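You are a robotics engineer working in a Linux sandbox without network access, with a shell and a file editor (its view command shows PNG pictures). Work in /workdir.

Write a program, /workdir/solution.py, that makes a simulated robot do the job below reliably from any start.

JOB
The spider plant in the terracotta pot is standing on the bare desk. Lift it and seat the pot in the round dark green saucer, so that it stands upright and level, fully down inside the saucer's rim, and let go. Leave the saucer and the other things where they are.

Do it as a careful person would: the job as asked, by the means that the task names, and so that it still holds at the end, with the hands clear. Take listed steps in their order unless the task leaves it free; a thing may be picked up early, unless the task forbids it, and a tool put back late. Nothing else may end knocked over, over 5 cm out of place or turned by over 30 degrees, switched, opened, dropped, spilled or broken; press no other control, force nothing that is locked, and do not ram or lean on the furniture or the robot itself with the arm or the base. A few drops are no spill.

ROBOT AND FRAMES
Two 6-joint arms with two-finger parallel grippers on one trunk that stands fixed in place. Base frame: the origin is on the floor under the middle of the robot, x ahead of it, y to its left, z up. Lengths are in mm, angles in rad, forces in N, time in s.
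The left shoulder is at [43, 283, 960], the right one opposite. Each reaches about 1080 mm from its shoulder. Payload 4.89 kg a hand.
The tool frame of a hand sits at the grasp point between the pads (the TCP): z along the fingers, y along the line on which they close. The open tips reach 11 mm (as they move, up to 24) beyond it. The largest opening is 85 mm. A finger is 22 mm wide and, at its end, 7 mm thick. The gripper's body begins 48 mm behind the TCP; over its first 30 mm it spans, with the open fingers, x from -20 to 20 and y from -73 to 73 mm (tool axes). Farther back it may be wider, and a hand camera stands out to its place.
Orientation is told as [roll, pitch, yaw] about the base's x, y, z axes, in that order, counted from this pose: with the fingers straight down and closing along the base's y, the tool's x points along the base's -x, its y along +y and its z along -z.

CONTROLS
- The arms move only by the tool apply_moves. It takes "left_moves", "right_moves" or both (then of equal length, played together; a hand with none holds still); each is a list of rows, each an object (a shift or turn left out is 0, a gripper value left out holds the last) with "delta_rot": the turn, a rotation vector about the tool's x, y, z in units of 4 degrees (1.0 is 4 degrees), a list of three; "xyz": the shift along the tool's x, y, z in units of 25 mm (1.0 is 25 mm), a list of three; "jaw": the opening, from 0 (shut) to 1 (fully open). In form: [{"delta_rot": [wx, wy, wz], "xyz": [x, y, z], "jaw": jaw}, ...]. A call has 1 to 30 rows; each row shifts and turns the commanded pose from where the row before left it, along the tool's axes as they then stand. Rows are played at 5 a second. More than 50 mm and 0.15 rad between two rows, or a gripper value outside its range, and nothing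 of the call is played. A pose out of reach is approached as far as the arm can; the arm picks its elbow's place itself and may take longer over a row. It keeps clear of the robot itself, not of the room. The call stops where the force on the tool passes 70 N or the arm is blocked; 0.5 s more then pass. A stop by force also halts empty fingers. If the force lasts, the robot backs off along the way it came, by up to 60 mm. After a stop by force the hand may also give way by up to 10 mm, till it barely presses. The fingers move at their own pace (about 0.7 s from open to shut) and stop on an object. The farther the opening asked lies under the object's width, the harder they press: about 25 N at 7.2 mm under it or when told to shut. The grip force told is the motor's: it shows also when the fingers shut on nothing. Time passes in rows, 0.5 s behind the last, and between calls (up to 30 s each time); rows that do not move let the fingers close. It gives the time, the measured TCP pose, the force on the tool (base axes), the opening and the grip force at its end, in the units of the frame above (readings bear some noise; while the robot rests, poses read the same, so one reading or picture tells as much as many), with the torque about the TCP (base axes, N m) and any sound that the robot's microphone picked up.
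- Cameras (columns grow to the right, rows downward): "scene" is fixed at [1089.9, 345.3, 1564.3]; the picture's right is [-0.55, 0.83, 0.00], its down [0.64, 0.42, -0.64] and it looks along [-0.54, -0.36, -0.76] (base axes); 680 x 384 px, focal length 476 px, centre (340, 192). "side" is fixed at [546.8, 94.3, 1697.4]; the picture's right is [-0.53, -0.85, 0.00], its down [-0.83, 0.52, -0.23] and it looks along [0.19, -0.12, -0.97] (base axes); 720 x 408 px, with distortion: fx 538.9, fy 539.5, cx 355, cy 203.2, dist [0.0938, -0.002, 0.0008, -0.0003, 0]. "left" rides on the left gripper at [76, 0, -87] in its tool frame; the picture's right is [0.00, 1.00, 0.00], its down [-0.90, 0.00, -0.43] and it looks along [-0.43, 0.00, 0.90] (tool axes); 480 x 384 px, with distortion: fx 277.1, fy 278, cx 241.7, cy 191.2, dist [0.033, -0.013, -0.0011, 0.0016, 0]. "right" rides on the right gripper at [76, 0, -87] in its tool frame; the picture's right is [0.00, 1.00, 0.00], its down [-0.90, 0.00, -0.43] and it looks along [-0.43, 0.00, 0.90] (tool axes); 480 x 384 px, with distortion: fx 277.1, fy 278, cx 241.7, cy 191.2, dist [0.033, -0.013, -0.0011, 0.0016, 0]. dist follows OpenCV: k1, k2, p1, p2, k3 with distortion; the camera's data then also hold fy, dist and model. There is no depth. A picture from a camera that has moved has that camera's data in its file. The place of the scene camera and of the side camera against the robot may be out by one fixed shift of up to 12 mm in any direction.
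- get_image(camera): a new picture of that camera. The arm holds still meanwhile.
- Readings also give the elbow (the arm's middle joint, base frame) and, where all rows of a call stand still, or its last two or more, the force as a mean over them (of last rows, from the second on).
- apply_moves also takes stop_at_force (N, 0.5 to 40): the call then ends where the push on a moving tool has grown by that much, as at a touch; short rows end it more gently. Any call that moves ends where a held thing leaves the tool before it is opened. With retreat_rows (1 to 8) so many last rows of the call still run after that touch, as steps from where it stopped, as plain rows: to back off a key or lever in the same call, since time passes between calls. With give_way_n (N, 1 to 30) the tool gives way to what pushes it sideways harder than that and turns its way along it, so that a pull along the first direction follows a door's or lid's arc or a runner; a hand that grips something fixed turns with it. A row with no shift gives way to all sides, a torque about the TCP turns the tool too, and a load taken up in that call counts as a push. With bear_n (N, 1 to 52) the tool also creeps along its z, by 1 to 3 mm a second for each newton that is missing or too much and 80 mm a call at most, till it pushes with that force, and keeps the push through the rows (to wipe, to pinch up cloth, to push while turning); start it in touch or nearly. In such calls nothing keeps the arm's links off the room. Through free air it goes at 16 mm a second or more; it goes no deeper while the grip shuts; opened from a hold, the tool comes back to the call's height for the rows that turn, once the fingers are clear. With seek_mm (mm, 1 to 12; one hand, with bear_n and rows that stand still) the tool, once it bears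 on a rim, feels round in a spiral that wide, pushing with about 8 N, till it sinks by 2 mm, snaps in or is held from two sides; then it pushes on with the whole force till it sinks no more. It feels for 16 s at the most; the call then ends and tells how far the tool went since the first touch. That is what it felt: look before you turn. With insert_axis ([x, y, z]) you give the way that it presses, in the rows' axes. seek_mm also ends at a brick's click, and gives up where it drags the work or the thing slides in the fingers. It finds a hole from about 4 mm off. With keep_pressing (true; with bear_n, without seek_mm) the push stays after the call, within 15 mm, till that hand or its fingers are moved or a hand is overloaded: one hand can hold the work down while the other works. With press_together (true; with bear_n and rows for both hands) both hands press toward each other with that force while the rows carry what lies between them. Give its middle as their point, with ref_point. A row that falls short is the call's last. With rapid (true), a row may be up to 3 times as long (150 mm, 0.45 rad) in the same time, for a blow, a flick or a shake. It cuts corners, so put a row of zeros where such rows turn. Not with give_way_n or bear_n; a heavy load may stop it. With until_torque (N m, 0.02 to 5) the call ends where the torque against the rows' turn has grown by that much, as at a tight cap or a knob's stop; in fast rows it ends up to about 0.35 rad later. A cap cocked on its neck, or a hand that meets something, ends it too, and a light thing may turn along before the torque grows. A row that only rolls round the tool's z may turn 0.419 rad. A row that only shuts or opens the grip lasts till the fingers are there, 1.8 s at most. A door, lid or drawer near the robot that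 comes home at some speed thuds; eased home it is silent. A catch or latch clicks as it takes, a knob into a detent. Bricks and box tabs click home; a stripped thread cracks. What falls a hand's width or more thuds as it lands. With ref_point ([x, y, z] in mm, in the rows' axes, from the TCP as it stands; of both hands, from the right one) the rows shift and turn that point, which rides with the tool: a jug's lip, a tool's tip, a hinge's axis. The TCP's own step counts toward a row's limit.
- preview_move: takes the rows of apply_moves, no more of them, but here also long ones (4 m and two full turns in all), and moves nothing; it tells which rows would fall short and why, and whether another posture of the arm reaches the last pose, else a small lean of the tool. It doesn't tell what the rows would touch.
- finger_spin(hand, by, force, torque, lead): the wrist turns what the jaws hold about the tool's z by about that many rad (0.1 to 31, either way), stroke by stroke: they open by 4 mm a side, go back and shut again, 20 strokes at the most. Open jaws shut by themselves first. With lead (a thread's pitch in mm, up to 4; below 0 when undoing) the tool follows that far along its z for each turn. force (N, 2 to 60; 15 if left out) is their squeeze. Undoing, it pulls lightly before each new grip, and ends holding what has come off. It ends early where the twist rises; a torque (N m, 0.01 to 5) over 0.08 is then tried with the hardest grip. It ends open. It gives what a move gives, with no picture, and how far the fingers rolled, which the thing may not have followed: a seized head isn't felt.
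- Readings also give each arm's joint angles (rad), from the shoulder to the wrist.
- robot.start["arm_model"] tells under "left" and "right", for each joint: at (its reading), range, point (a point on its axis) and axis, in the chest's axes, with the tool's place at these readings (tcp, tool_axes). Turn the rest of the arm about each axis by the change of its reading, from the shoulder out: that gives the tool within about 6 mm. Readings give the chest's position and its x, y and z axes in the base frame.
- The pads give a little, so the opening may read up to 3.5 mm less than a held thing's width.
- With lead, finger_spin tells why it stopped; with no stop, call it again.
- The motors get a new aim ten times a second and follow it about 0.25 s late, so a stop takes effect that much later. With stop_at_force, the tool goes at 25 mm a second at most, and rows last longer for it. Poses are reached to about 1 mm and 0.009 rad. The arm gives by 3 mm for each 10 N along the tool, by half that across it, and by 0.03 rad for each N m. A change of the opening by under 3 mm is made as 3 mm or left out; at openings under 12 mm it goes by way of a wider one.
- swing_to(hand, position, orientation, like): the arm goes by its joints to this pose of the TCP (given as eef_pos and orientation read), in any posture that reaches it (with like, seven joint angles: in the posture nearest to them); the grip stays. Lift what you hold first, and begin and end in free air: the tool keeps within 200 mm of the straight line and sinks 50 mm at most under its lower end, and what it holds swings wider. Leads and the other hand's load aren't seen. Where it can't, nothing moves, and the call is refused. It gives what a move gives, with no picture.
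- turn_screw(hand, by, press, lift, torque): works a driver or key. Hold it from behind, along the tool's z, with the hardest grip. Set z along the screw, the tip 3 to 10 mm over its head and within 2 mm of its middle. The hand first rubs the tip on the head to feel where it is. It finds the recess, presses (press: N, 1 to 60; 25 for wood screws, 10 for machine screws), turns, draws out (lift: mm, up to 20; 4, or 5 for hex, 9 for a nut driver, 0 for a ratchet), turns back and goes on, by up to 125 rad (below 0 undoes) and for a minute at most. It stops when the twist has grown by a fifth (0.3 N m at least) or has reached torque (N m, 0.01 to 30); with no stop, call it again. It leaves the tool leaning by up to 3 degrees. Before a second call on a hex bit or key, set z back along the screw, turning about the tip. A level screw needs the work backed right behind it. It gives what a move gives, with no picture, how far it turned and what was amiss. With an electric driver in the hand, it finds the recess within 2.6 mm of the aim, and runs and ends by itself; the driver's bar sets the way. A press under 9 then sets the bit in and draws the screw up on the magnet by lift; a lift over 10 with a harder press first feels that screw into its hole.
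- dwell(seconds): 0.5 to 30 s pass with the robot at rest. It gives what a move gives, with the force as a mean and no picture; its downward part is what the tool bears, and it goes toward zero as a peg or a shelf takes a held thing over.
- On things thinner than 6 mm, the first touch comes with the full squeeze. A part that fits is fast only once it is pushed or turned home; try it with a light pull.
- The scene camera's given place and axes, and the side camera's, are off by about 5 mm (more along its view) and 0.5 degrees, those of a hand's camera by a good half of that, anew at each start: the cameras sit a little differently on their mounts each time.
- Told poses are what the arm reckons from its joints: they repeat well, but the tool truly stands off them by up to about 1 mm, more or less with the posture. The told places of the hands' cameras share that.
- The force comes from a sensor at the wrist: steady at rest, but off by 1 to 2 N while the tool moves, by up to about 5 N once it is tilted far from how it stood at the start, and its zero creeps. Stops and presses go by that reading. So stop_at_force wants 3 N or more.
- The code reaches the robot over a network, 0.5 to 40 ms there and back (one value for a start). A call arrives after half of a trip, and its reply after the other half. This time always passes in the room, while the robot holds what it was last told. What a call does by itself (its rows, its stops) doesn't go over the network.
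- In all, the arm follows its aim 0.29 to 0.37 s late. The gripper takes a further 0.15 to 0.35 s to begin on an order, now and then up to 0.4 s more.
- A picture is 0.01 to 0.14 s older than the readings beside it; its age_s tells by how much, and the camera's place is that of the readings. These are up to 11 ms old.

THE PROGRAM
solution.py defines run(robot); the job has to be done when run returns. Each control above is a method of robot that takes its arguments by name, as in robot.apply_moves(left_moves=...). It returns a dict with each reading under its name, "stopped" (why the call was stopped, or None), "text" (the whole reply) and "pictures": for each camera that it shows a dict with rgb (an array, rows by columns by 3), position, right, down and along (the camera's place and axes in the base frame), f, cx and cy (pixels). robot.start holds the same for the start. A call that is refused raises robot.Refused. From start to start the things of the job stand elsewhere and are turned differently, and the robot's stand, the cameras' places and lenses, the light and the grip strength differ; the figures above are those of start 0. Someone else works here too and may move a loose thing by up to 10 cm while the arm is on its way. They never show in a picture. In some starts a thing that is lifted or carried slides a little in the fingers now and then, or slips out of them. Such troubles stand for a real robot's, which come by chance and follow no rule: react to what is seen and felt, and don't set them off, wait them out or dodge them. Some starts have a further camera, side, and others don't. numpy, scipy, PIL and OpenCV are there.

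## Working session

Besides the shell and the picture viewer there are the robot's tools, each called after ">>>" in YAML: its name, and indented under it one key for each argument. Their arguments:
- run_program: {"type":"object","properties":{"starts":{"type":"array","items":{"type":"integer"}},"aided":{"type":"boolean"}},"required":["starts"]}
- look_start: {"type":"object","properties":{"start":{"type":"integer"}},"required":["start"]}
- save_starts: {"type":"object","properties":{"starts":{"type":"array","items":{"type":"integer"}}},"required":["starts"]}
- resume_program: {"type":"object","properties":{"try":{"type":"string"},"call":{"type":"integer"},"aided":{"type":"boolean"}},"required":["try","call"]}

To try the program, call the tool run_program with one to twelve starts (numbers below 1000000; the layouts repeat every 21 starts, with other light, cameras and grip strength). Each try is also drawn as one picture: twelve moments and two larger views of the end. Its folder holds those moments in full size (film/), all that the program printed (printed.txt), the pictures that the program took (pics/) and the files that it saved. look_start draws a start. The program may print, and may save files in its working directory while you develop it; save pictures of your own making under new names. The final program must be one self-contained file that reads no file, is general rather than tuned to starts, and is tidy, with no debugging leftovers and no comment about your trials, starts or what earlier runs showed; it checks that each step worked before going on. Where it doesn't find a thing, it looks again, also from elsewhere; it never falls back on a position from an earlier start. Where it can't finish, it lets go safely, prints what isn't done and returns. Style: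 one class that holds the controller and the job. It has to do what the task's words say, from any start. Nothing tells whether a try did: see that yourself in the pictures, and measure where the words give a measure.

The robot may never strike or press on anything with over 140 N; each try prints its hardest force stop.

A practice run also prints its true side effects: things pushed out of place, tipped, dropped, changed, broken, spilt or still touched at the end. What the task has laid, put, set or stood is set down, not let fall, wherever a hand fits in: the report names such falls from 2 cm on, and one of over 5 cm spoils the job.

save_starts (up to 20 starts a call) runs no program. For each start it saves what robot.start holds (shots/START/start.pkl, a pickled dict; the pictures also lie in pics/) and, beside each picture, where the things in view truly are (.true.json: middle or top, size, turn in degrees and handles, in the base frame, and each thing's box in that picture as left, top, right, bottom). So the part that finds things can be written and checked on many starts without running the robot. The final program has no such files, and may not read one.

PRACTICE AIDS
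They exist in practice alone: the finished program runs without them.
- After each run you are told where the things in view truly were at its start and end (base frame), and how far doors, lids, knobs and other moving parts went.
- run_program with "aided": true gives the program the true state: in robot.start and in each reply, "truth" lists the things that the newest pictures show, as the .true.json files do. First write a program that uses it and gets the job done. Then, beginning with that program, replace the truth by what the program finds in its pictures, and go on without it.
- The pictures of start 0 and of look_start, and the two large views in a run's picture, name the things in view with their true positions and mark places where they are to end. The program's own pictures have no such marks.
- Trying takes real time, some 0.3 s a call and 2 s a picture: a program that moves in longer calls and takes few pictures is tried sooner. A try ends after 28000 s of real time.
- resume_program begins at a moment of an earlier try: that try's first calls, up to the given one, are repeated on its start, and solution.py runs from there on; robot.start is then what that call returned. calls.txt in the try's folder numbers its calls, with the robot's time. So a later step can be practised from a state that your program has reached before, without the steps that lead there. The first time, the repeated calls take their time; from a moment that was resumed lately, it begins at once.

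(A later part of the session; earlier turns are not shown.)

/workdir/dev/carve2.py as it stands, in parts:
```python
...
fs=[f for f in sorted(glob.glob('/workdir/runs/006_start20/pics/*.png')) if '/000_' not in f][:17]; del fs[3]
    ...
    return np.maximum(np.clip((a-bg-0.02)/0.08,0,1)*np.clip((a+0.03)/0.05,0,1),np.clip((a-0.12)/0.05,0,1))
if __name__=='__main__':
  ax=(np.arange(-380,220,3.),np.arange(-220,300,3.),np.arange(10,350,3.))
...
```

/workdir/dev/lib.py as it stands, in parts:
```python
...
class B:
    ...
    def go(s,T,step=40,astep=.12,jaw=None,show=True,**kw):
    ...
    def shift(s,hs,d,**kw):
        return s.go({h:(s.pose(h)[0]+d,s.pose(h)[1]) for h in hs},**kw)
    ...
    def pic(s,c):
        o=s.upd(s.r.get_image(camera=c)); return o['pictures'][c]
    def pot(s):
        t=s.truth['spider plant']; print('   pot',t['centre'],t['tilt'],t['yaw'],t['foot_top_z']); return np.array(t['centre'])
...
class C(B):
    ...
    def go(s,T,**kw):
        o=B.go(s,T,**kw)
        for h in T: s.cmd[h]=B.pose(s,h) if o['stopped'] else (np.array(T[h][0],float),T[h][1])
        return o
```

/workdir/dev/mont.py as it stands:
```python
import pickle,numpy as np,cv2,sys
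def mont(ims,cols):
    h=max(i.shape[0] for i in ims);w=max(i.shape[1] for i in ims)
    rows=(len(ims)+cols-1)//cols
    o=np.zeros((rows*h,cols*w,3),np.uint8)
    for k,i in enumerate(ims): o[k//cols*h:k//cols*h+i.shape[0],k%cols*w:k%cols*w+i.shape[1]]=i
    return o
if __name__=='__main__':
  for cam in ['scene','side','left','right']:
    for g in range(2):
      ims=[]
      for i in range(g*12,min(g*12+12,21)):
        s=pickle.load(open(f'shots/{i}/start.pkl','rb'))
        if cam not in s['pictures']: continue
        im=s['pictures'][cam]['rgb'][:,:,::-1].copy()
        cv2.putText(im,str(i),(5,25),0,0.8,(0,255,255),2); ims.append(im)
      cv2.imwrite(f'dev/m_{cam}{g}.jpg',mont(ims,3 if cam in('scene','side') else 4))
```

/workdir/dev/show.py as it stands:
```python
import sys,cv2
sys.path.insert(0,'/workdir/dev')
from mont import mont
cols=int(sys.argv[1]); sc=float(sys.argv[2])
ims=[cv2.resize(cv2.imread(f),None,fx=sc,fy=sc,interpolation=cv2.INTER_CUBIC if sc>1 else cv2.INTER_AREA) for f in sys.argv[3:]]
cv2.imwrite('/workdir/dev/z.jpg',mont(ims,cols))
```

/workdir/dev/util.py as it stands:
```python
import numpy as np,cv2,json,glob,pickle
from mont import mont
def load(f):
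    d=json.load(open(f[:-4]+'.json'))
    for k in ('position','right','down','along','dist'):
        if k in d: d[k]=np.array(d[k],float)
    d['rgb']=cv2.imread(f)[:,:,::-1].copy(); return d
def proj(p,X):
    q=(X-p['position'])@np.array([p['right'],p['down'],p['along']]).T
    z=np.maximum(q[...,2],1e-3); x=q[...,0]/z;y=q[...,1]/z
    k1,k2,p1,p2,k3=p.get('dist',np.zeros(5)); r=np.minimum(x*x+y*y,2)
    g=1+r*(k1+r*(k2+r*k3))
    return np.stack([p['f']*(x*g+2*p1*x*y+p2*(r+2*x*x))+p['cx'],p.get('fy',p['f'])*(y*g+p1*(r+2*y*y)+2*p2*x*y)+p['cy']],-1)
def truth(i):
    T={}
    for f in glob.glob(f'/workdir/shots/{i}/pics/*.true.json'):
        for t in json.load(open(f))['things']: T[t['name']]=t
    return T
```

View /workdir/dev/z.jpg

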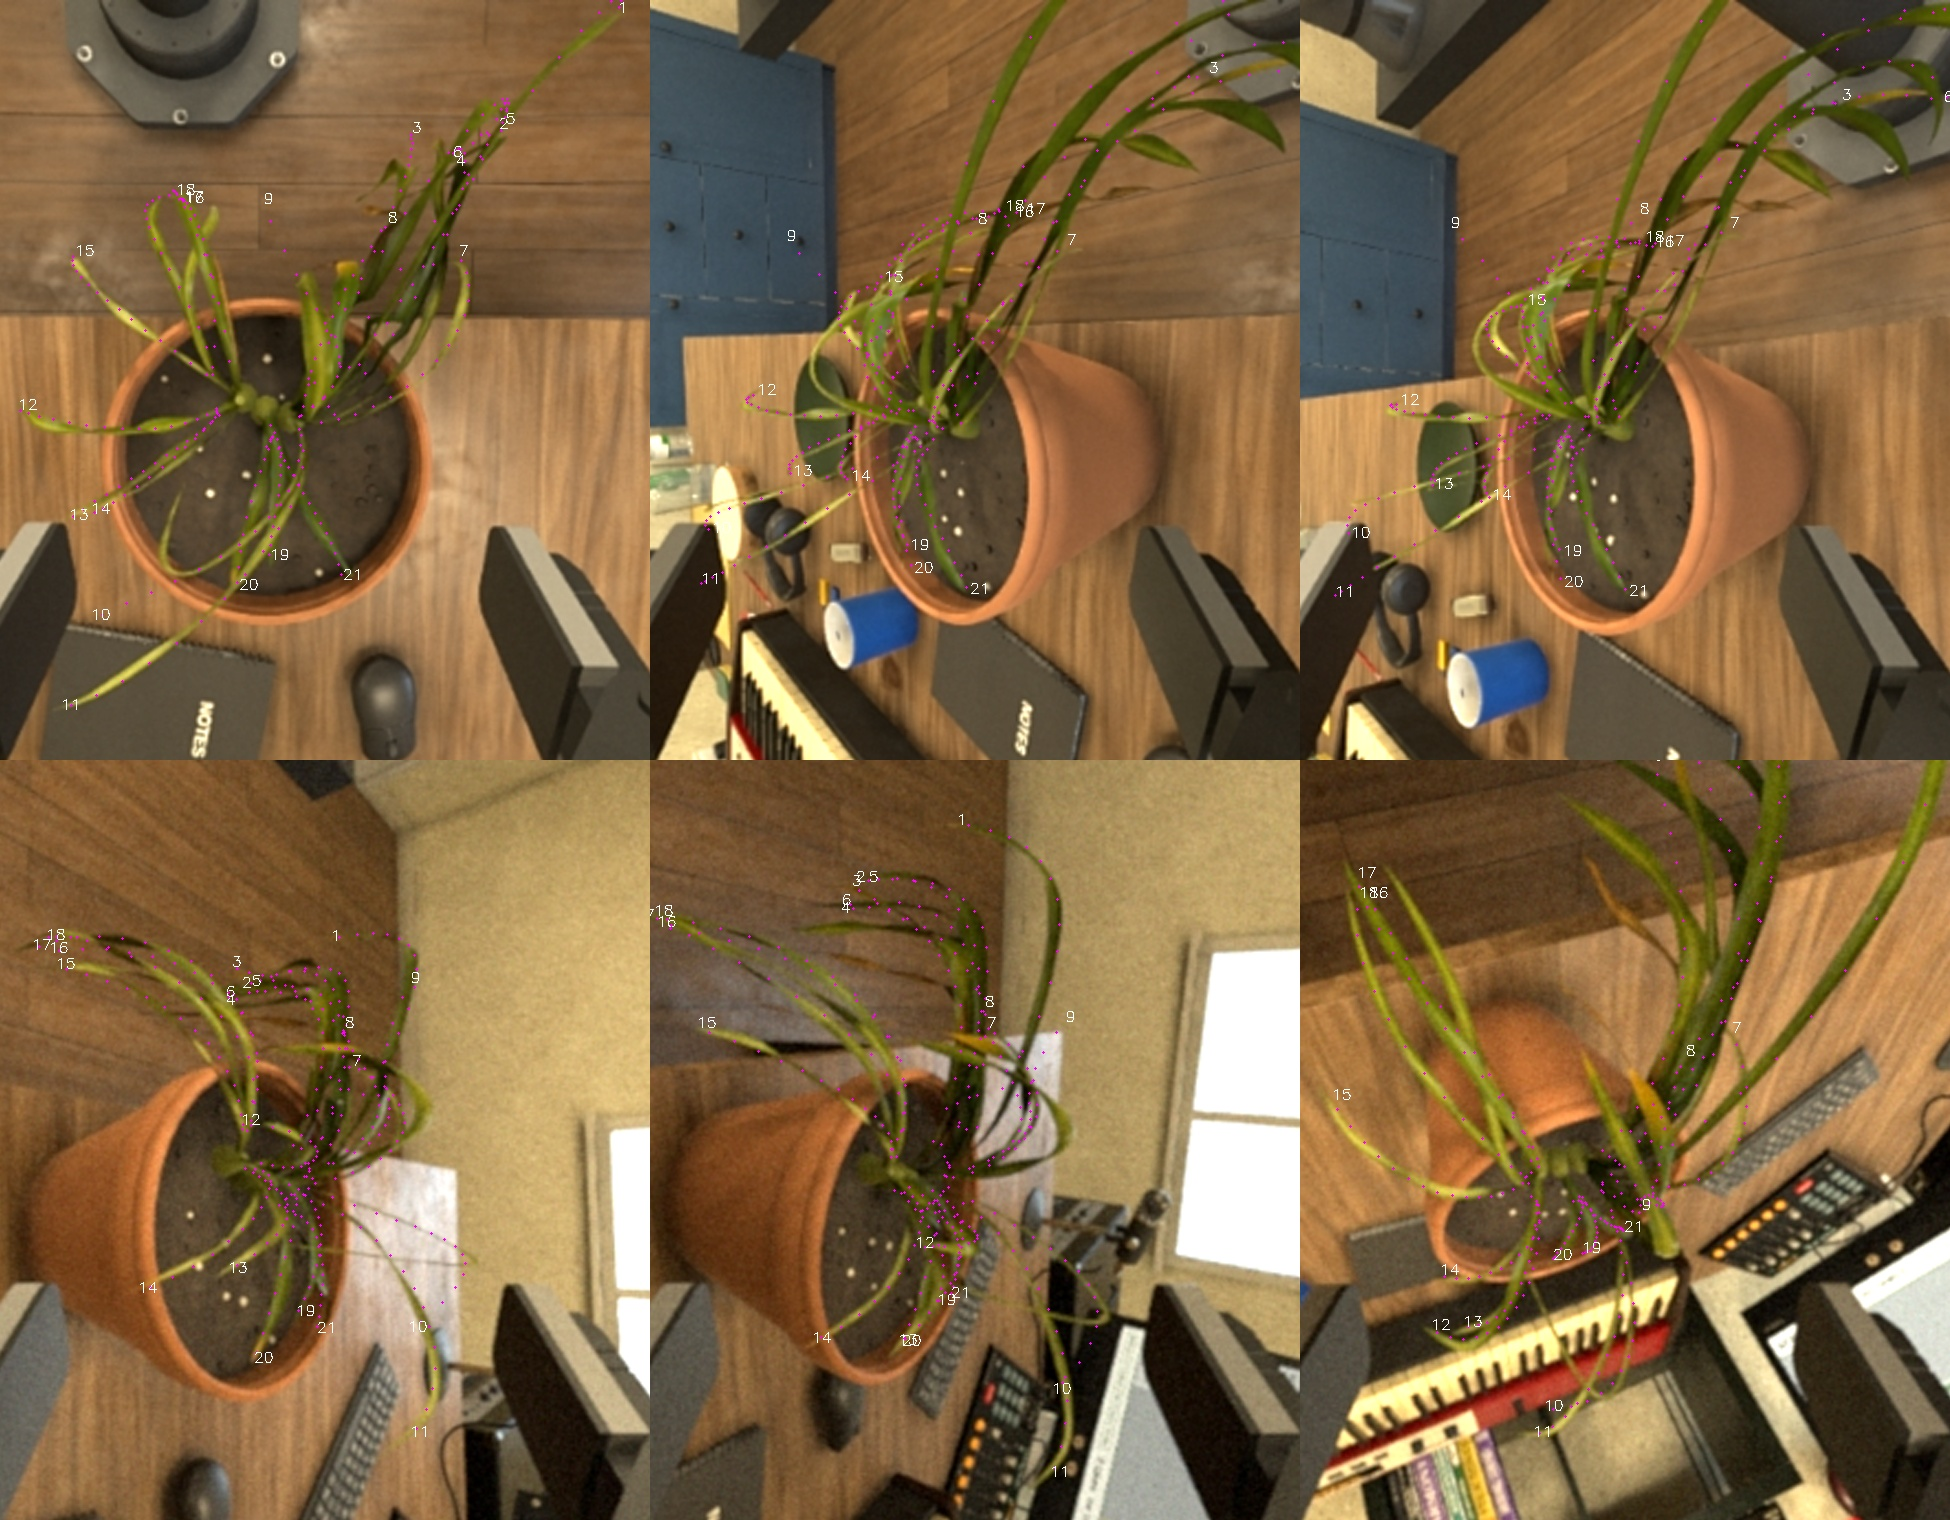

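```bash
cd /workdir/dev; cat > tri.py <<'E'
from util import *
from carve2 import fs,c
from scipy import optimize as op
V=[load(fs[i]) for i in (2,6,7,12,13,15)]
def tri(n,pts):
    o=[]
    for X,Y in pts:
        k=X//650+3*(Y//760); o.append((V[k],np.array([(X%650+250)/2.2-.5,Y%760/2.2-.5])))
    r=op.least_squares(lambda x:np.concatenate([proj(p,x+c)-u for p,u in o]),[0,0,200.],loss='soft_l1'); print(n,r.x.round(),r.fun.round())
tri('10apex',[(175,572),(478,1260),(1107,1315),(1608,1398)])
tri('10tip',[(177,497),(285,1247),(1530,1280)])
tri('10mid',[(163,540),(400,1255),(1562,1345)])
tri('9apex',[(430,1108),(1070,1135),(1665,1255),(812,350)])
tri('9tip',[(315,1070),(1587,1058),(985,1070)])
tri('8tip',[(290,1047),(945,1037),(1630,1070),(980,268),(1650,265)])
tri('8apex',[(385,1070),(1020,1075),(1665,1160),(885,295)])
tri('3tip',[(1197,170),(1830,195),(805,930),(1560,793)])
tri('6tip',[(1285,150),(1910,175),(812,905)])
tri('dead',[(1165,187),(1783,215),(860,962),(1587,860)])
tri('16tip',[(1387,868),(210,205)])
E
python3 tri.py
```

```text
10apex [ 15. -32. 318.] [ 1. -1. -0.  0.  1.  1. -0.  0.]
10tip [ 10. -49. 219.] [-0.  0. -1. -1.  1.  0.]
10mid [ 14. -44. 283.] [ 0. -0. -2.  0.  4.  6.]
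9apex [-71.  26. 272.] [-1. -0. -0. -0.  1. -1. -2.  6.]
9tip [-107.   31.  189.] [ -0.  -0.  15.  28. -13.  -1.]
8tip [-127.   48.  168.] [ 5.  2. -2. -0.  0. -2.  0.  0. -6. -0.]
8apex [-105.   43.  232.] [-3. -2.  0. -1.  1.  2.  1.  3.]
3tip [-206.   74.   -9.] [  0.  -2.  -0.  -1. -15.   1.   0.   1.]
6tip [-204.  131.  -14.] [-0. -0.  0. -1. -0. 16.]
dead [-183.   77.   34.] [ -2.   2.   8.  -2. -20.  -1.   1.   1.]
16tip [-195.  -52.   10.] [ 0. -0. -0.  0.]
```

```bash
cd /workdir/dev; python3 - <<'E'
import cv2,numpy as np
from util import *
ims=[]
for f,T in (('048',np.array([[-1,0,0],[0,0,-1.]])),('051',np.array([[-1,0,0],[0,0,-1.]]))):
    p=load(f'/workdir/runs/006_start20/pics/{f}_right.png'); im=cv2.resize(np.clip(p['rgb'][:,:,::-1]*1.8,0,255).astype(np.uint8),None,fx=4,fy=4,interpolation=cv2.INTER_CUBIC)
    P=lambda a,z: tuple(((proj(p,np.array([560,200,1130.])+a*T[0]+z*T[1])+.5)*4).astype(int).tolist())
    for a in range(-80,101,20): cv2.line(im,P(a,30),P(a,-200),(0,255,255)); cv2.putText(im,str(a),P(a,45),0,.4,(0,0,255))
    for z in range(-200,21,20): cv2.line(im,P(-80,z),P(100,z),(0,255,255)); cv2.putText(im,str(z),P(-88,z),0,.4,(0,0,255))
    ims.append(im[420:1060,500:1300])
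cv2.imwrite('z.jpg',mont(ims,2))
E
```

```text
(no output)
```

View /workdir/dev/z.jpg

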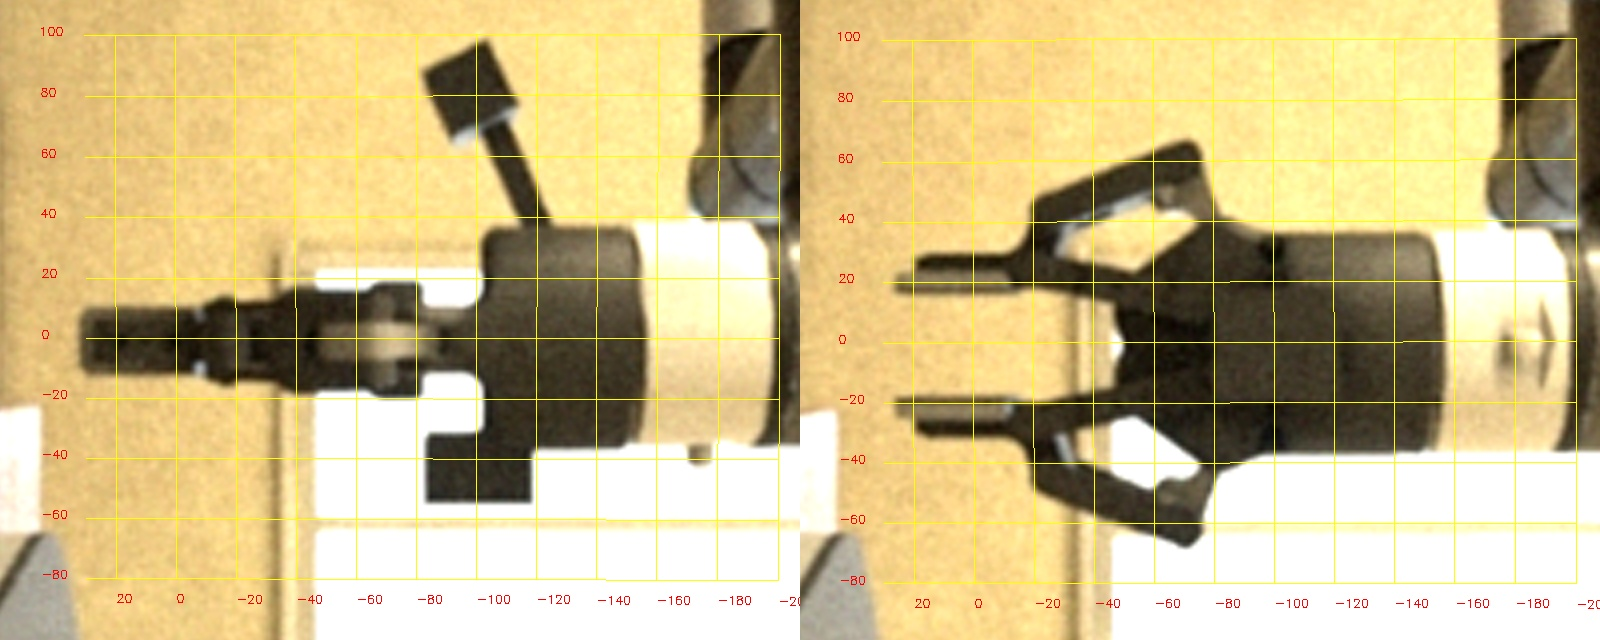

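```bash
cd /workdir/dev; cat > plant.py <<'E'
import numpy as np
LEAVES = [
    [(-39, 30, 186), (-128, 83, 223), (-216, 149, 215), (-275, 205, 164), (-312, 250, 90)],
    [(-53, 31, 179), (-141, 77, 187), (-212, 131, 156), (-249, 172, 91), (-264, 201, 0)],
    [(-55, 28, 174), (-124, 63, 177), (-178, 82, 140), (-205, 85, 70), (-206, 74, 0)],
    [(-33, 44, 179), (-114, 98, 180), (-181, 129, 143), (-218, 143, 83), (-215, 140, 0)],
    [(-29, 35, 187), (-44, 67, 216), (-72, 98, 225), (-101, 115, 209), (-131, 120, 171)],
    [(-33, 23, 186), (-59, 28, 232), (-85, 37, 242), (-110, 44, 225), (-127, 48, 168)],
    [(-33, 22, 188), (-48, 24, 245), (-71, 26, 272), (-100, 26, 245), (-120, 24, 190)],
    [(-25, 22, 190), (-3, 14, 258), (13, -18, 314), (15, -41, 305), (10, -49, 219)],
    [(-21, 23, 185), (5, 18, 236), (38, -11, 280), (64, -48, 302), (86, -90, 305)],
    [(-38, -29, 189), (-32, -46, 226), (-35, -73, 256), (-40, -100, 265), (-44, -123, 250)],
    [(-33, -28, 182), (-23, -41, 208), (-10, -61, 231), (3, -83, 239), (20, -108, 229)],
    [(-35, -30, 178), (-28, -33, 198), (-8, -56, 207), (13, -84, 199), (32, -113, 176)],
    [(-58, -36, 180), (-82, -65, 196), (-104, -95, 192), (-121, -116, 170), (-136, -131, 131)],
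    [(-58, -25, 181), (-112, -29, 185), (-154, -40, 156), (-182, -50, 100), (-195, -52, 10)],
    [(-62, -32, 178), (-104, -47, 190), (-147, -73, 154), (-177, -87, 98), (-197, -76, 30)],
    [(-27, 4, 187), (-13, 10, 201), (9, 9, 207), (31, 6, 204), (56, 3, 191)],
    [(-13, 1, 181), (-8, 1, 191), (10, -5, 194), (41, -13, 188), (83, -18, 174)],
    [(-12, 9, 180), (0, 16, 194), (23, 30, 195), (48, 42, 187), (75, 50, 177)],
]
from scipy.interpolate import CubicSpline
PTS=np.concatenate([CubicSpline(np.arange(5),l)(np.linspace(0,4,21)) for l in LEAVES])
HAND=[(-11,11,26,24),(-15,15,52,-20),(-19,19,65,-45),(-36,36,36,-95),(-55,98,16,-87)]
def grip(phi,al,be,flip):
    r=np.stack([np.cos(phi),np.sin(phi),0*phi],-1); t=np.stack([-np.sin(phi),np.cos(phi),0*phi],-1); up=np.array([0,0,1.])
    al=al[...,None];be=be[...,None]
    back=(up*np.cos(al)+r*np.sin(al))*np.cos(be)+t*np.sin(be)
    y=(r*np.cos(al)-up*np.sin(al))*flip[...,None]
    R=np.stack([np.cross(y,-back),y,-back],-1)
    return 100*r+up*163+back*10,R
def clear(p,R):
    q=np.einsum('nkj,nji->nki',PTS[None]-p[:,None],R); d=1e9
    for x0,x1,y,z in HAND:
        e=np.stack([np.maximum(x0-q[...,0],q[...,0]-x1),abs(q[...,1])-y,q[...,2]-z],-1)
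        d=np.minimum(d,np.linalg.norm(np.maximum(e,0),axis=-1)+np.minimum(e.max(-1),0))
    return d.min(1)
if __name__=='__main__':
    import cv2
    rows=[]
    for al in (0,15,30,45):
        row=[]
        for fl in (1,-1):
            BE,PH=np.meshgrid(np.radians(np.arange(-50,51,5.)),np.radians(np.arange(0,360,5.)),indexing='ij')
            d=clear(*grip(PH.ravel(),np.full(PH.size,np.radians(al)),BE.ravel(),np.full(PH.size,fl))).reshape(PH.shape)
            im=np.zeros(d.shape+(3,),np.uint8)
            for th,col in ((-5,(0,0,160)),(0,(0,120,255)),(5,(0,255,255)),(10,(0,200,0)),(20,(255,255,255))): im[d>th]=col
            im=cv2.resize(im,None,fx=11,fy=9,interpolation=cv2.INTER_NEAREST); im=cv2.copyMakeBorder(im,0,22,0,30,cv2.BORDER_CONSTANT,value=(90,90,90))
            for a in range(0,360,30): cv2.putText(im,str(a),(a*11//5,205),0,.45,(255,255,255)); cv2.line(im,(a*11//5+5,0),(a*11//5+5,190),(255,0,0))
            cv2.line(im,(0,94),(792,94),(255,0,0)); cv2.putText(im,f'a{al}',(792,20),0,.4,(255,255,255));cv2.putText(im,f'f{fl}',(792,40),0,.4,(255,255,255))
            row.append(im)
        rows.append(np.hstack(row))
    cv2.imwrite('z.jpg',np.vstack(rows))
E
python3 plant.py
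```

```text
(no output)
```

View /workdir/dev/z.jpg

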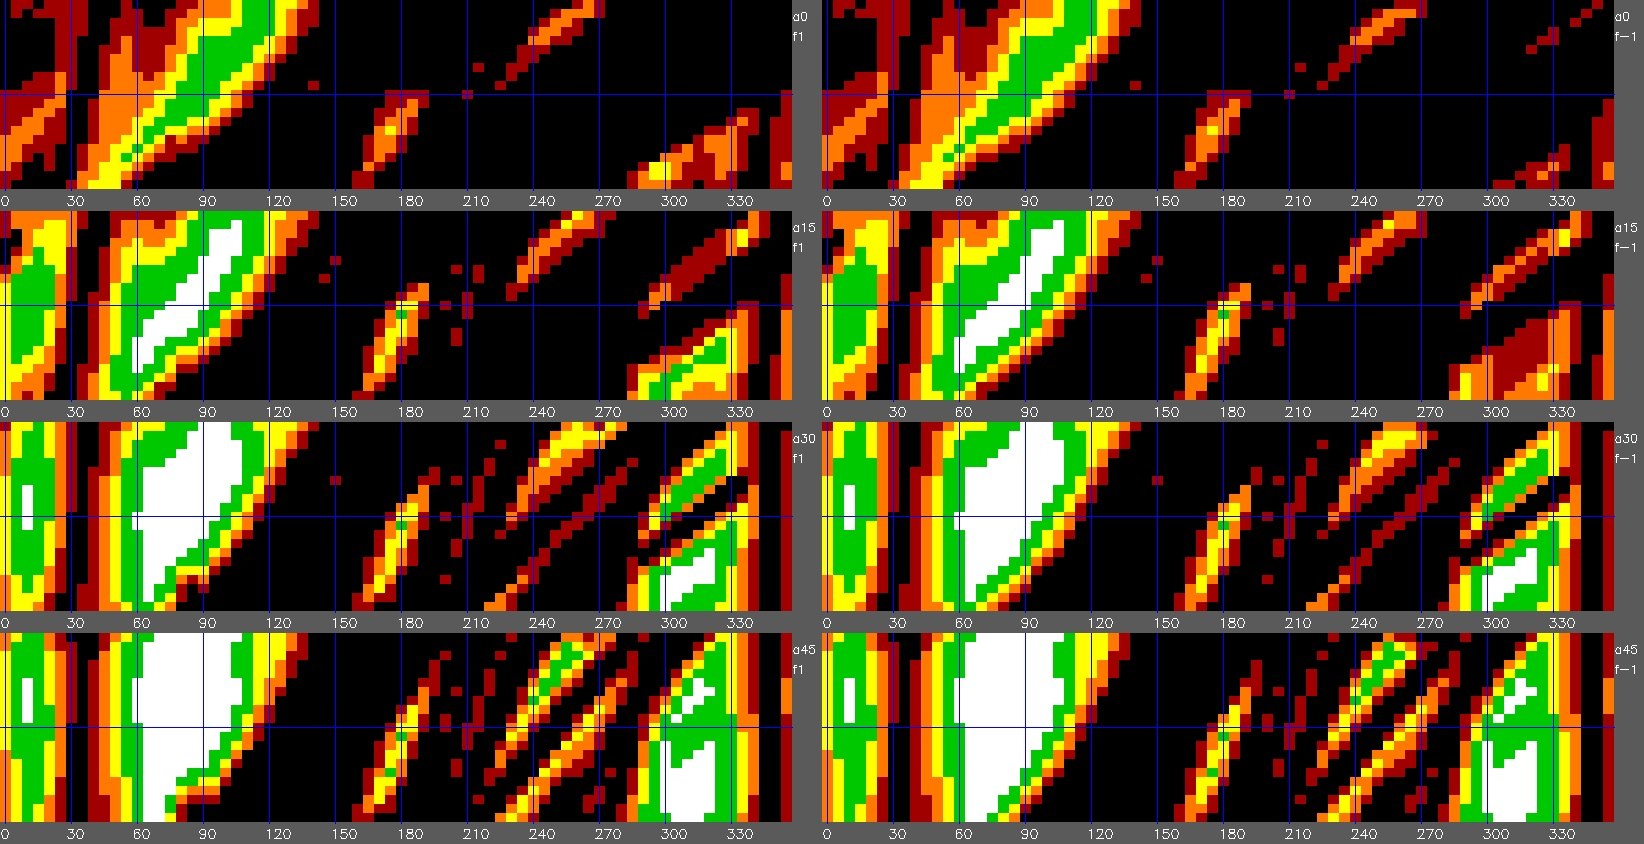

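```bash
cd /workdir; cat >> dev/lib.py <<'E'
def cupT(phi,th,H=135):
    phi,th=np.radians([phi,th]); r=np.array([np.cos(phi),np.sin(phi),0]);up=np.array([0,0,1.])
    z=-(r*np.cos(th)+up*np.sin(th)); x=up*np.cos(th)-r*np.sin(th)
    R=np.array([x,np.cross(z,x),z]).T
    rr=65+H*0.28
    return r*np.sqrt(rr*rr-42.5**2)+up*H-11*z-11*x,R,r
E
cat > dev/e5.py <<'E'
def run(robot):
    b=C(robot); H=('left','right')
    c=b.pot()*[1,1,0]+[0,0,750]; s=np.array(b.truth['saucer']['top'])
    G={'left':cupT(90,30),'right':cupT(270,30)}
    b.shift(H,[0,0,80],jaw=1)
    def T(c,out=0,up=0): return {h:(c+p+out*r+[0,0,up],R) for h,(p,R,r) in G.items()}
    b.go(T(c,130,230))
    b.go(T(c,90,40),step=20); b.pic('left');b.pic('right')
    for k in (10,4,0,-3,-6,-9,-12): b.go(T(c,k),step=6)
    b.pic('left');b.pic('right');b.pic('side');b.pot()
    for z in (6,12,20,40): b.go(T(c+[0,0,z],-12),step=3); b.pic('side'); b.pot()
    robot.dwell(seconds=5); b.shift(H,[0,0,0])
    e=np.array([s[0],s[1],790])
    for k in (.3,.6,1): b.go(T(c+[0,0,40]+k*(e-c-[0,0,40]),-12),step=12); b.pic('right');b.pic('left');b.pic('side'); b.pot()
    for z in (768,762,759,756,753): b.go(T(np.array([s[0],s[1],z]),-12),step=3)
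    b.go(T(np.array([s[0],s[1],754]),10),step=3)
    b.go(T(np.array([s[0],s[1],754]),90,40),step=15); b.pic('side');b.pic('right');b.pic('left'); b.pot()
E
cat dev/lib.py dev/e5.py > solution.py
```

```text
(no output)
```

>>> run_program:
  starts: [20]
  aided: true

```text
start 20: the program ran to its end; ended at 51 s after 47 calls; force stops 0; side effects: none; picture: runs/008_start20/film.png
truly, at the start (base frame, mm): spider plant middle [733.0, 190.0, 846.0], turned -90.0 degrees; saucer top [761.0, -335.0, 754.0], turned 171.0 degrees; spider plant leaf nine middle [652.0, 216.0, 985.0], turned to 0.2 degrees (shut -50.0, open 12.0); spider plant leaf eight middle [648.0, 228.0, 971.0], turned to 0.4 degrees (shut -50.0, open 12.0); spider plant leaf seven middle [655.0, 283.0, 958.0], turned to 0.3 degrees (shut -50.0, open 12.0); spider plant leaf ten middle [738.0, 176.0, 1021.0], turned to 0.1 degrees (shut -50.0, open 12.0); spider plant leaf eleven middle [765.0, 177.0, 1016.0], turned to 0.1 degrees (shut -50.0, open 12.0); spider plant leaf twelve middle [697.0, 122.0, 987.0], turned to 0.2 degrees (shut -50.0, open 12.0); spider plant leaf nineteen middle [743.0, 197.0, 949.0], turned to 0.2 degrees (shut -50.0, open 12.0); spider plant leaf thirteen middle [723.0, 129.0, 969.0], turned to 0.2 degrees (shut -50.0, open 12.0); spider plant leaf one middle [529.0, 337.0, 942.0], turned to 0.1 degrees (shut -50.0, open 12.0); long dead leaf middle [618.0, 252.0, 853.0], turned -90.0 degrees; spider plant leaf twenty-one middle [759.0, 220.0, 938.0], turned to 0.2 degrees (shut -50.0, open 12.0); thin dead leaf middle [627.0, 161.0, 871.0], turned -90.0 degrees; spider plant leaf twenty middle [759.0, 182.0, 938.0], turned to 0.2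 degrees (shut -50.0, open 12.0); spider plant leaf three middle [568.0, 268.0, 887.0], turned to 0.3 degrees (shut -50.0, open 12.0)
truly, at the end (base frame, mm): spider plant middle [762.0, -334.0, 850.0], turned -91.0 degrees; spider plant leaf fourteen middle [762.0, -401.0, 951.0], turned to -0.0 degrees (shut -50.0, open 12.0); spider plant leaf seven middle [685.0, -240.0, 963.0], turned to -0.0 degrees (shut -50.0, open 12.0); spider plant leaf thirteen middle [751.0, -396.0, 973.0], turned to -0.0 degrees (shut -50.0, open 12.0); spider plant leaf fifteen middle [660.0, -423.0, 934.0], turned to 0.0 degrees (shut -50.0, open 12.0); spider plant leaf twelve middle [725.0, -402.0, 991.0], turned to -0.1 degrees (shut -50.0, open 12.0); spider plant leaf twenty-one middle [788.0, -305.0, 943.0], turned to -0.1 degrees (shut -50.0, open 12.0); spider plant leaf six middle [600.0, -222.0, 886.0], turned to -0.1 degrees (shut -50.0, open 12.0); spider plant leaf four middle [597.0, -215.0, 881.0], turned to 0.0 degrees (shut -50.0, open 12.0); spider plant leaf eight middle [677.0, -295.0, 976.0], turned to 0.1 degrees (shut -50.0, open 12.0); spider plant leaf five middle [589.0, -203.0, 883.0], turned to -0.1 degrees (shut -50.0, open 12.0); long dead leaf middle [648.0, -271.0, 858.0], turned -91.0 degrees; spider plant leaf twenty middle [787.0, -342.0, 942.0], turned to -0.1 degrees (shut -50.0, open 12.0); spider plant leaf eighteen middle [617.0, -402.0, 896.0], turned to -0.0 degrees (shut -50.0, open 12.0); spider plant leaf nineteen middle [771.0, -328.0, 954.0], turned to -0.0 degrees (shut -50.0, open 12.0); spider plant leaf nine middle [681.0, -307.0, 989.0], turned to 0.0 degrees (shut -50.0, open 12.0)
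truly, parts that move: spider plant leaf nine turns from -50 (shut) to 12 (open) degrees: 0.2 at the start, 0 to 0.2 on the way, 0 at the end; spider plant leaf eight turns from -50 (shut) to 12 (open) degrees: 0.4 at the start, 0.1 to 0.4 on the way, 0.1 at the end; spider plant leaf seven turns from -50 (shut) to 12 (open) degrees: 0.3 at the start, 0 to 0.3 on the way, -0 at the end; spider plant leaf ten turns from -50 (shut) to 12 (open) degrees: 0.1 at the start, 0.1 to 0.1 on the way, 0.1 at the end; spider plant leaf eleven turns from -50 (shut) to 12 (open) degrees: 0.1 at the start, 0.1 to 0.1 on the way, 0.1 at the end; spider plant leaf twelve turns from -50 (shut) to 12 (open) degrees: 0.2 at the start, -0.1 to 0.2 on the way, -0.1 at the end; spider plant leaf nineteen turns from -50 (shut) to 12 (open) degrees: 0.2 at the start, 0 to 0.2 on the way, -0 at the end; spider plant leaf thirteen turns from -50 (shut) to 12 (open) degrees: 0.2 at the start, 0 to 0.2 on the way, -0 at the end
7, 0.03, -0.56] w 85.5 g 0.9 
35.9 right [ 749.8 -221.6  921. ] [750.4, -229.8, 916.1] [-0.005, 1.037, -1.573] F [0.5, -31.4, -12.2] T [-0.02, 0.07, 0.39] w 85.5 g 1.3 
   pot [751.0, -124.0, 880.0] 1 -91.0 [783.0, 977.0]
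40.2 left [ 761.  -238.4  921. ] [763.1, -226.5, 912.1] [0.003, 1.035, 1.564] F [-3.1, 32.0, -13.0] T [-0.05, -0.16, -0.69] w 85.5 g 0.6 
40.2 right [ 761.  -431.6  921. ] [761.1, -439.7, 917.9] [-0.005, 1.04, -1.579] F [3.3, -31.2, -11.4] T [0.07, 0.16, 0.01] w 85.5 g 0.7 
   pot [762.0, -335.0, 879.0] 2 -91.0 [780.0, 979.0]
42.6 left [ 761.  -238.4  899. ] [763.6, -227.1, 890.0] [0.004, 1.037, 1.564] F [-1.3, 31.1, -13.0] T [-0.05, -0.09, -0.86] w 85.5 g 0.8 
42.6 right [ 761.  -431.6  899. ] [761.4, -440.2, 895.9] [-0.005, 1.04, -1.579] F [3.0, -31.2, -11.0] T [-0.05, 0.18, 0.03] w 85.5 g 1.3 
43.7 left [ 761.  -238.4  893. ] [763.3, -226.8, 884.5] [0.004, 1.037, 1.565] F [-1.8, 32.7, -11.8] T [0.0, -0.09, -0.75] w 85.5 g 0.6 
43.7 right [ 761.  -431.6  893. ] [761.6, -440.0, 890.0] [-0.005, 1.04, -1.579] F [2.6, -32.9, -10.1] T [-0.02, 0.14, 0.0] w 86.0 g 1.6 
44.6 left [ 761.  -238.4  890. ] [763.1, -227.2, 884.7] [-0.002, 1.04, 1.559] F [-2.1, 31.0, -7.4] T [-0.07, -0.05, -0.83] w 85.5 g 0.8 
44.6 right [ 761.  -431.6  890. ] [760.8, -440.2, 888.2] [0.0, 1.042, -1.576] F [3.0, -33.0, -7.8] T [0.03, 0.11, -0.02] w 86.0 g 0.9 
45.4 left [ 761.  -238.4  887. ] [763.3, -227.3, 884.8] [-0.002, 1.046, 1.56] F [-1.8, 28.8, -0.8] T [-0.13, 0.08, -0.73] w 85.5 g 1.0 
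45.4 right [ 761.  -431.6  887. ] [761.1, -440.6, 886.5] [0.0, 1.044, -1.574] F [2.1, -33.2, -5.5] T [0.1, 0.09, 0.01] w 86.0 g 1.5 
46.3 left [ 761.  -238.4  884. ] [763.3, -227.4, 884.7] [-0.005, 1.051, 1.557] F [-1.5, 29.3, 4.0] T [-0.21, 0.13, -0.8] w 85.5 g 1.2 
46.3 right [ 761.  -431.6  884. ] [761.2, -440.6, 885.5] [0.004, 1.044, -1.574] F [2.4, -33.8, -1.6] T [0.13, 0.12, -0.02] w 86.0 g 1.8 
48.6 left [ 761.  -216.4  885. ] [760.6, -216.1, 883.5] [-0.007, 1.047, 1.568] F [0.6, 1.7, 0.8] T [-0.06, 0.02, -0.11] w 85.2 g 0.0 
48.6 right [ 761.  -453.6  885. ] [760.5, -449.8, 884.4] [0.002, 1.045, -1.571] F [0.5, -1.7, 0.5] T [0.06, 0.07, 0.06] w 85.2 g 0.1 
50.5 left [ 761.  -136.4  925. ] [760.6, -135.9, 923.7] [-0.007, 1.049, 1.567] F [1.3, 1.3, -0.2] T [-0.16, 0.08, -0.2] w 85.2 g 0.0 
50.5 right [ 761.  -533.6  925. ] [760.8, -530.0, 924.7] [0.002, 1.045, -1.571] F [0.3, -1.6, 0.1] T [0.1, 0.06, 0.03] w 85.2 g 0.0 
   pot [762.0, -334.0, 850.0] 0 -91.0 [754.0, 945.0]
```

```bash
cd /workdir; sed -n 8,42p runs/008_start20/printed.txt | sed 's/\] \[/][/g;s/, /,/g;s/  */ /g' | cut -c1-140;  python3 dev/show.py 4 1 $(ls runs/008_start20/pics/*{left,right}.png | grep -v /000_ | sort)
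```

```text
11.4 left [733. 308.6 881. ][732.5,307.8,880.8][-0.006,1.047,1.568] F [0.3,2.0,0.9] T [-0.08,0.01,-0.07] w 85.2 g 0.0 
11.4 right [733. 71.4 881. ][733.2,73.0,881.2][0.004,1.043,-1.569] F [-0.1,-2.3,0.6] T [0.1,0.0,0.02] w 85.2 g 0.2 
12.3 left [733. 302.6 881. ][732.9,302.0,880.8][-0.007,1.047,1.565] F [0.0,3.2,0.6] T [-0.21,0.01,-0.05] w 85.2 g 0.1 
12.3 right [733. 77.4 881. ][733.0,79.0,881.2][0.005,1.043,-1.569] F [0.1,-2.8,0.7] T [0.14,0.01,0.02] w 85.2 g 0.0 
13.2 left [733. 298.6 881. ][733.0,298.2,880.8][-0.005,1.047,1.569] F [0.1,2.0,0.7] T [-0.1,0.02,-0.04] w 85.2 g 0.0 
13.2 right [733. 81.4 881. ][733.1,83.0,881.0][0.004,1.043,-1.569] F [0.2,-2.7,0.1] T [0.18,-0.01,0.04] w 85.2 g 0.1 
14.1 left [733. 295.6 881. ][733.0,297.1,880.9][-0.007,1.047,1.567] F [2.3,8.9,-0.1] T [-0.11,0.01,-0.03] w 85.5 g 0.1 
14.1 right [733. 84.4 881. ][733.4,83.4,880.9][0.005,1.046,-1.562] F [-1.4,-8.5,0.0] T [0.2,-0.02,0.3] w 85.2 g 1.1 
14.9 left [733. 292.6 881. ][733.0,297.0,880.9][-0.007,1.045,1.569] F [1.8,16.0,-1.8] T [-0.16,0.0,-0.03] w 85.5 g 0.6 
14.9 right [733. 87.4 881. ][733.5,83.7,880.8][0.002,1.046,-1.562] F [-2.7,-18.4,-0.1] T [0.26,-0.01,0.5] w 85.5 g 1.1 
15.8 left [733. 289.6 881. ][733.1,297.0,881.0][-0.005,1.045,1.569] F [-0.9,23.4,-2.5] T [-0.16,-0.04,-0.08] w 85.5 g 0.5 
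15.8 right [733. 90.4 881. ][733.6,83.8,880.7][0.0,1.046,-1.562] F [-4.6,-24.4,0.3] T [0.23,-0.01,0.57] w 85.5 g 1.3 
16.7 left [733. 286.6 881. ][732.9,296.9,881.0][-0.007,1.045,1.569] F [0.5,30.9,-3.7] T [-0.2,0.02,-0.08] w 85.5 g 1.1 
16.7 right [733. 93.4 881. ][733.7,83.9,880.7][-0.002,1.046,-1.562] F [-7.1,-31.4,0.3] T [0.29,-0.02,0.62] w 85.5 g 1.1 
 pot [733.0,190.0,846.0] 0 -90.0 [750.0,941.0]
17.9 left [733. 286.6 887. ][733.5,297.5,883.8][0.0,1.04,1.576] F [3.6,32.0,-12.6] T [-0.15,0.04,-0.03] w 85.5 g 0.9 
17.9 right [733. 93.4 887. ][734.9,84.3,880.4][-0.007,1.036,-1.564] F [-3.6,-32.3,-11.8] T [0.11,-0.07,0.76] w 85.5 g 1.2 
 pot [734.0,191.0,847.0] 1 -90.0 [749.0,944.0]
19.0 left [733. 286.6 893. ][734.4,297.4,889.4][0.0,1.04,1.576] F [3.8,30.5,-12.1] T [-0.06,0.06,-0.12] w 85.5 g 0.5 
19.0 right [733. 93.4 893. ][735.4,84.4,885.8][-0.007,1.035,-1.566] F [-2.8,-30.9,-13.3] T [0.11,-0.06,0.76] w 85.5 g 0.7 
 pot [734.0,192.0,852.0] 1 -90.0 [754.0,950.0]
20.3 left [733. 286.6 901. ][733.8,297.2,896.6][0.0,1.04,1.576] F [3.5,30.4,-11.7] T [-0.03,0.05,-0.06] w 85.5 g 0.8 
20.3 right [733. 93.4 901. ][734.9,84.3,893.4][-0.007,1.033,-1.566] F [-3.1,-30.8,-13.0] T [0.01,-0.03,0.74] w 85.5 g 1.4 
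 pot [734.0,191.0,860.0] 1 -90.0 [762.0,958.0]
22.4 left [733. 286.6 921. ][733.8,297.1,917.1][0.0,1.04,1.576] F [3.4,32.9,-12.7] T [-0.24,0.05,-0.15] w 85.5 g 0.8 
22.4 right [733. 93.4 921. ][734.7,84.0,913.9][-0.007,1.035,-1.566] F [-3.0,-33.0,-13.1] T [0.09,-0.09,0.71] w 85.5 g 1.2 
 pot [734.0,191.0,880.0] 1 -90.0 [782.0,978.0]
28.8 left [733. 286.6 921. ][733.9,297.2,917.1][0.002,1.04,1.576] F [3.5,33.1,-12.3] T [-0.18,0.06,-0.14] w 85.5 g 0.9 
28.8 right [733. 93.4 921. ][734.6,84.1,914.0][-0.007,1.035,-1.568] F [-3.1,-33.0,-12.9] T [0.07,-0.1,0.7] w 85.5 g 0.9 
32.3 left [741.4 129.1 921. ][742.1,140.3,915.4][0.005,1.037,1.577] F [3.0,33.4,-13.3] T [-0.19,0.05,-0.36] w 85.5 g 1.0 
32.3 right [741.4 -64.1 921. ][742.5,-72.8,915.3][-0.009,1.037,-1.571] F [-1.5,-33.0,-12.2] T [0.05,0.04,0.56] w 85.5 g 0.9 
 pot [742.0,34.0,880.0] 0 -91.0 [784.0,976.0]
35.9 left [749.8 -28.4 921. ][751.3,-16.5,914.4][0.001,1.037,1.569] F [1.3,32.1,-12.9] T [-0.17,0.03,-0.56] w 85.5 g 0.9 
35.9 right [ 749.8 -221.6 921. ][750.4,-229.8,916.1][-0.005,1.037,-1.573] F [0.5,-31.4,-12.2] T [-0.02,0.07,0.39] w 85.5 g 1.3 
 pot [751.0,-124.0,880.0] 1 -91.0 [783.0,977.0]
```

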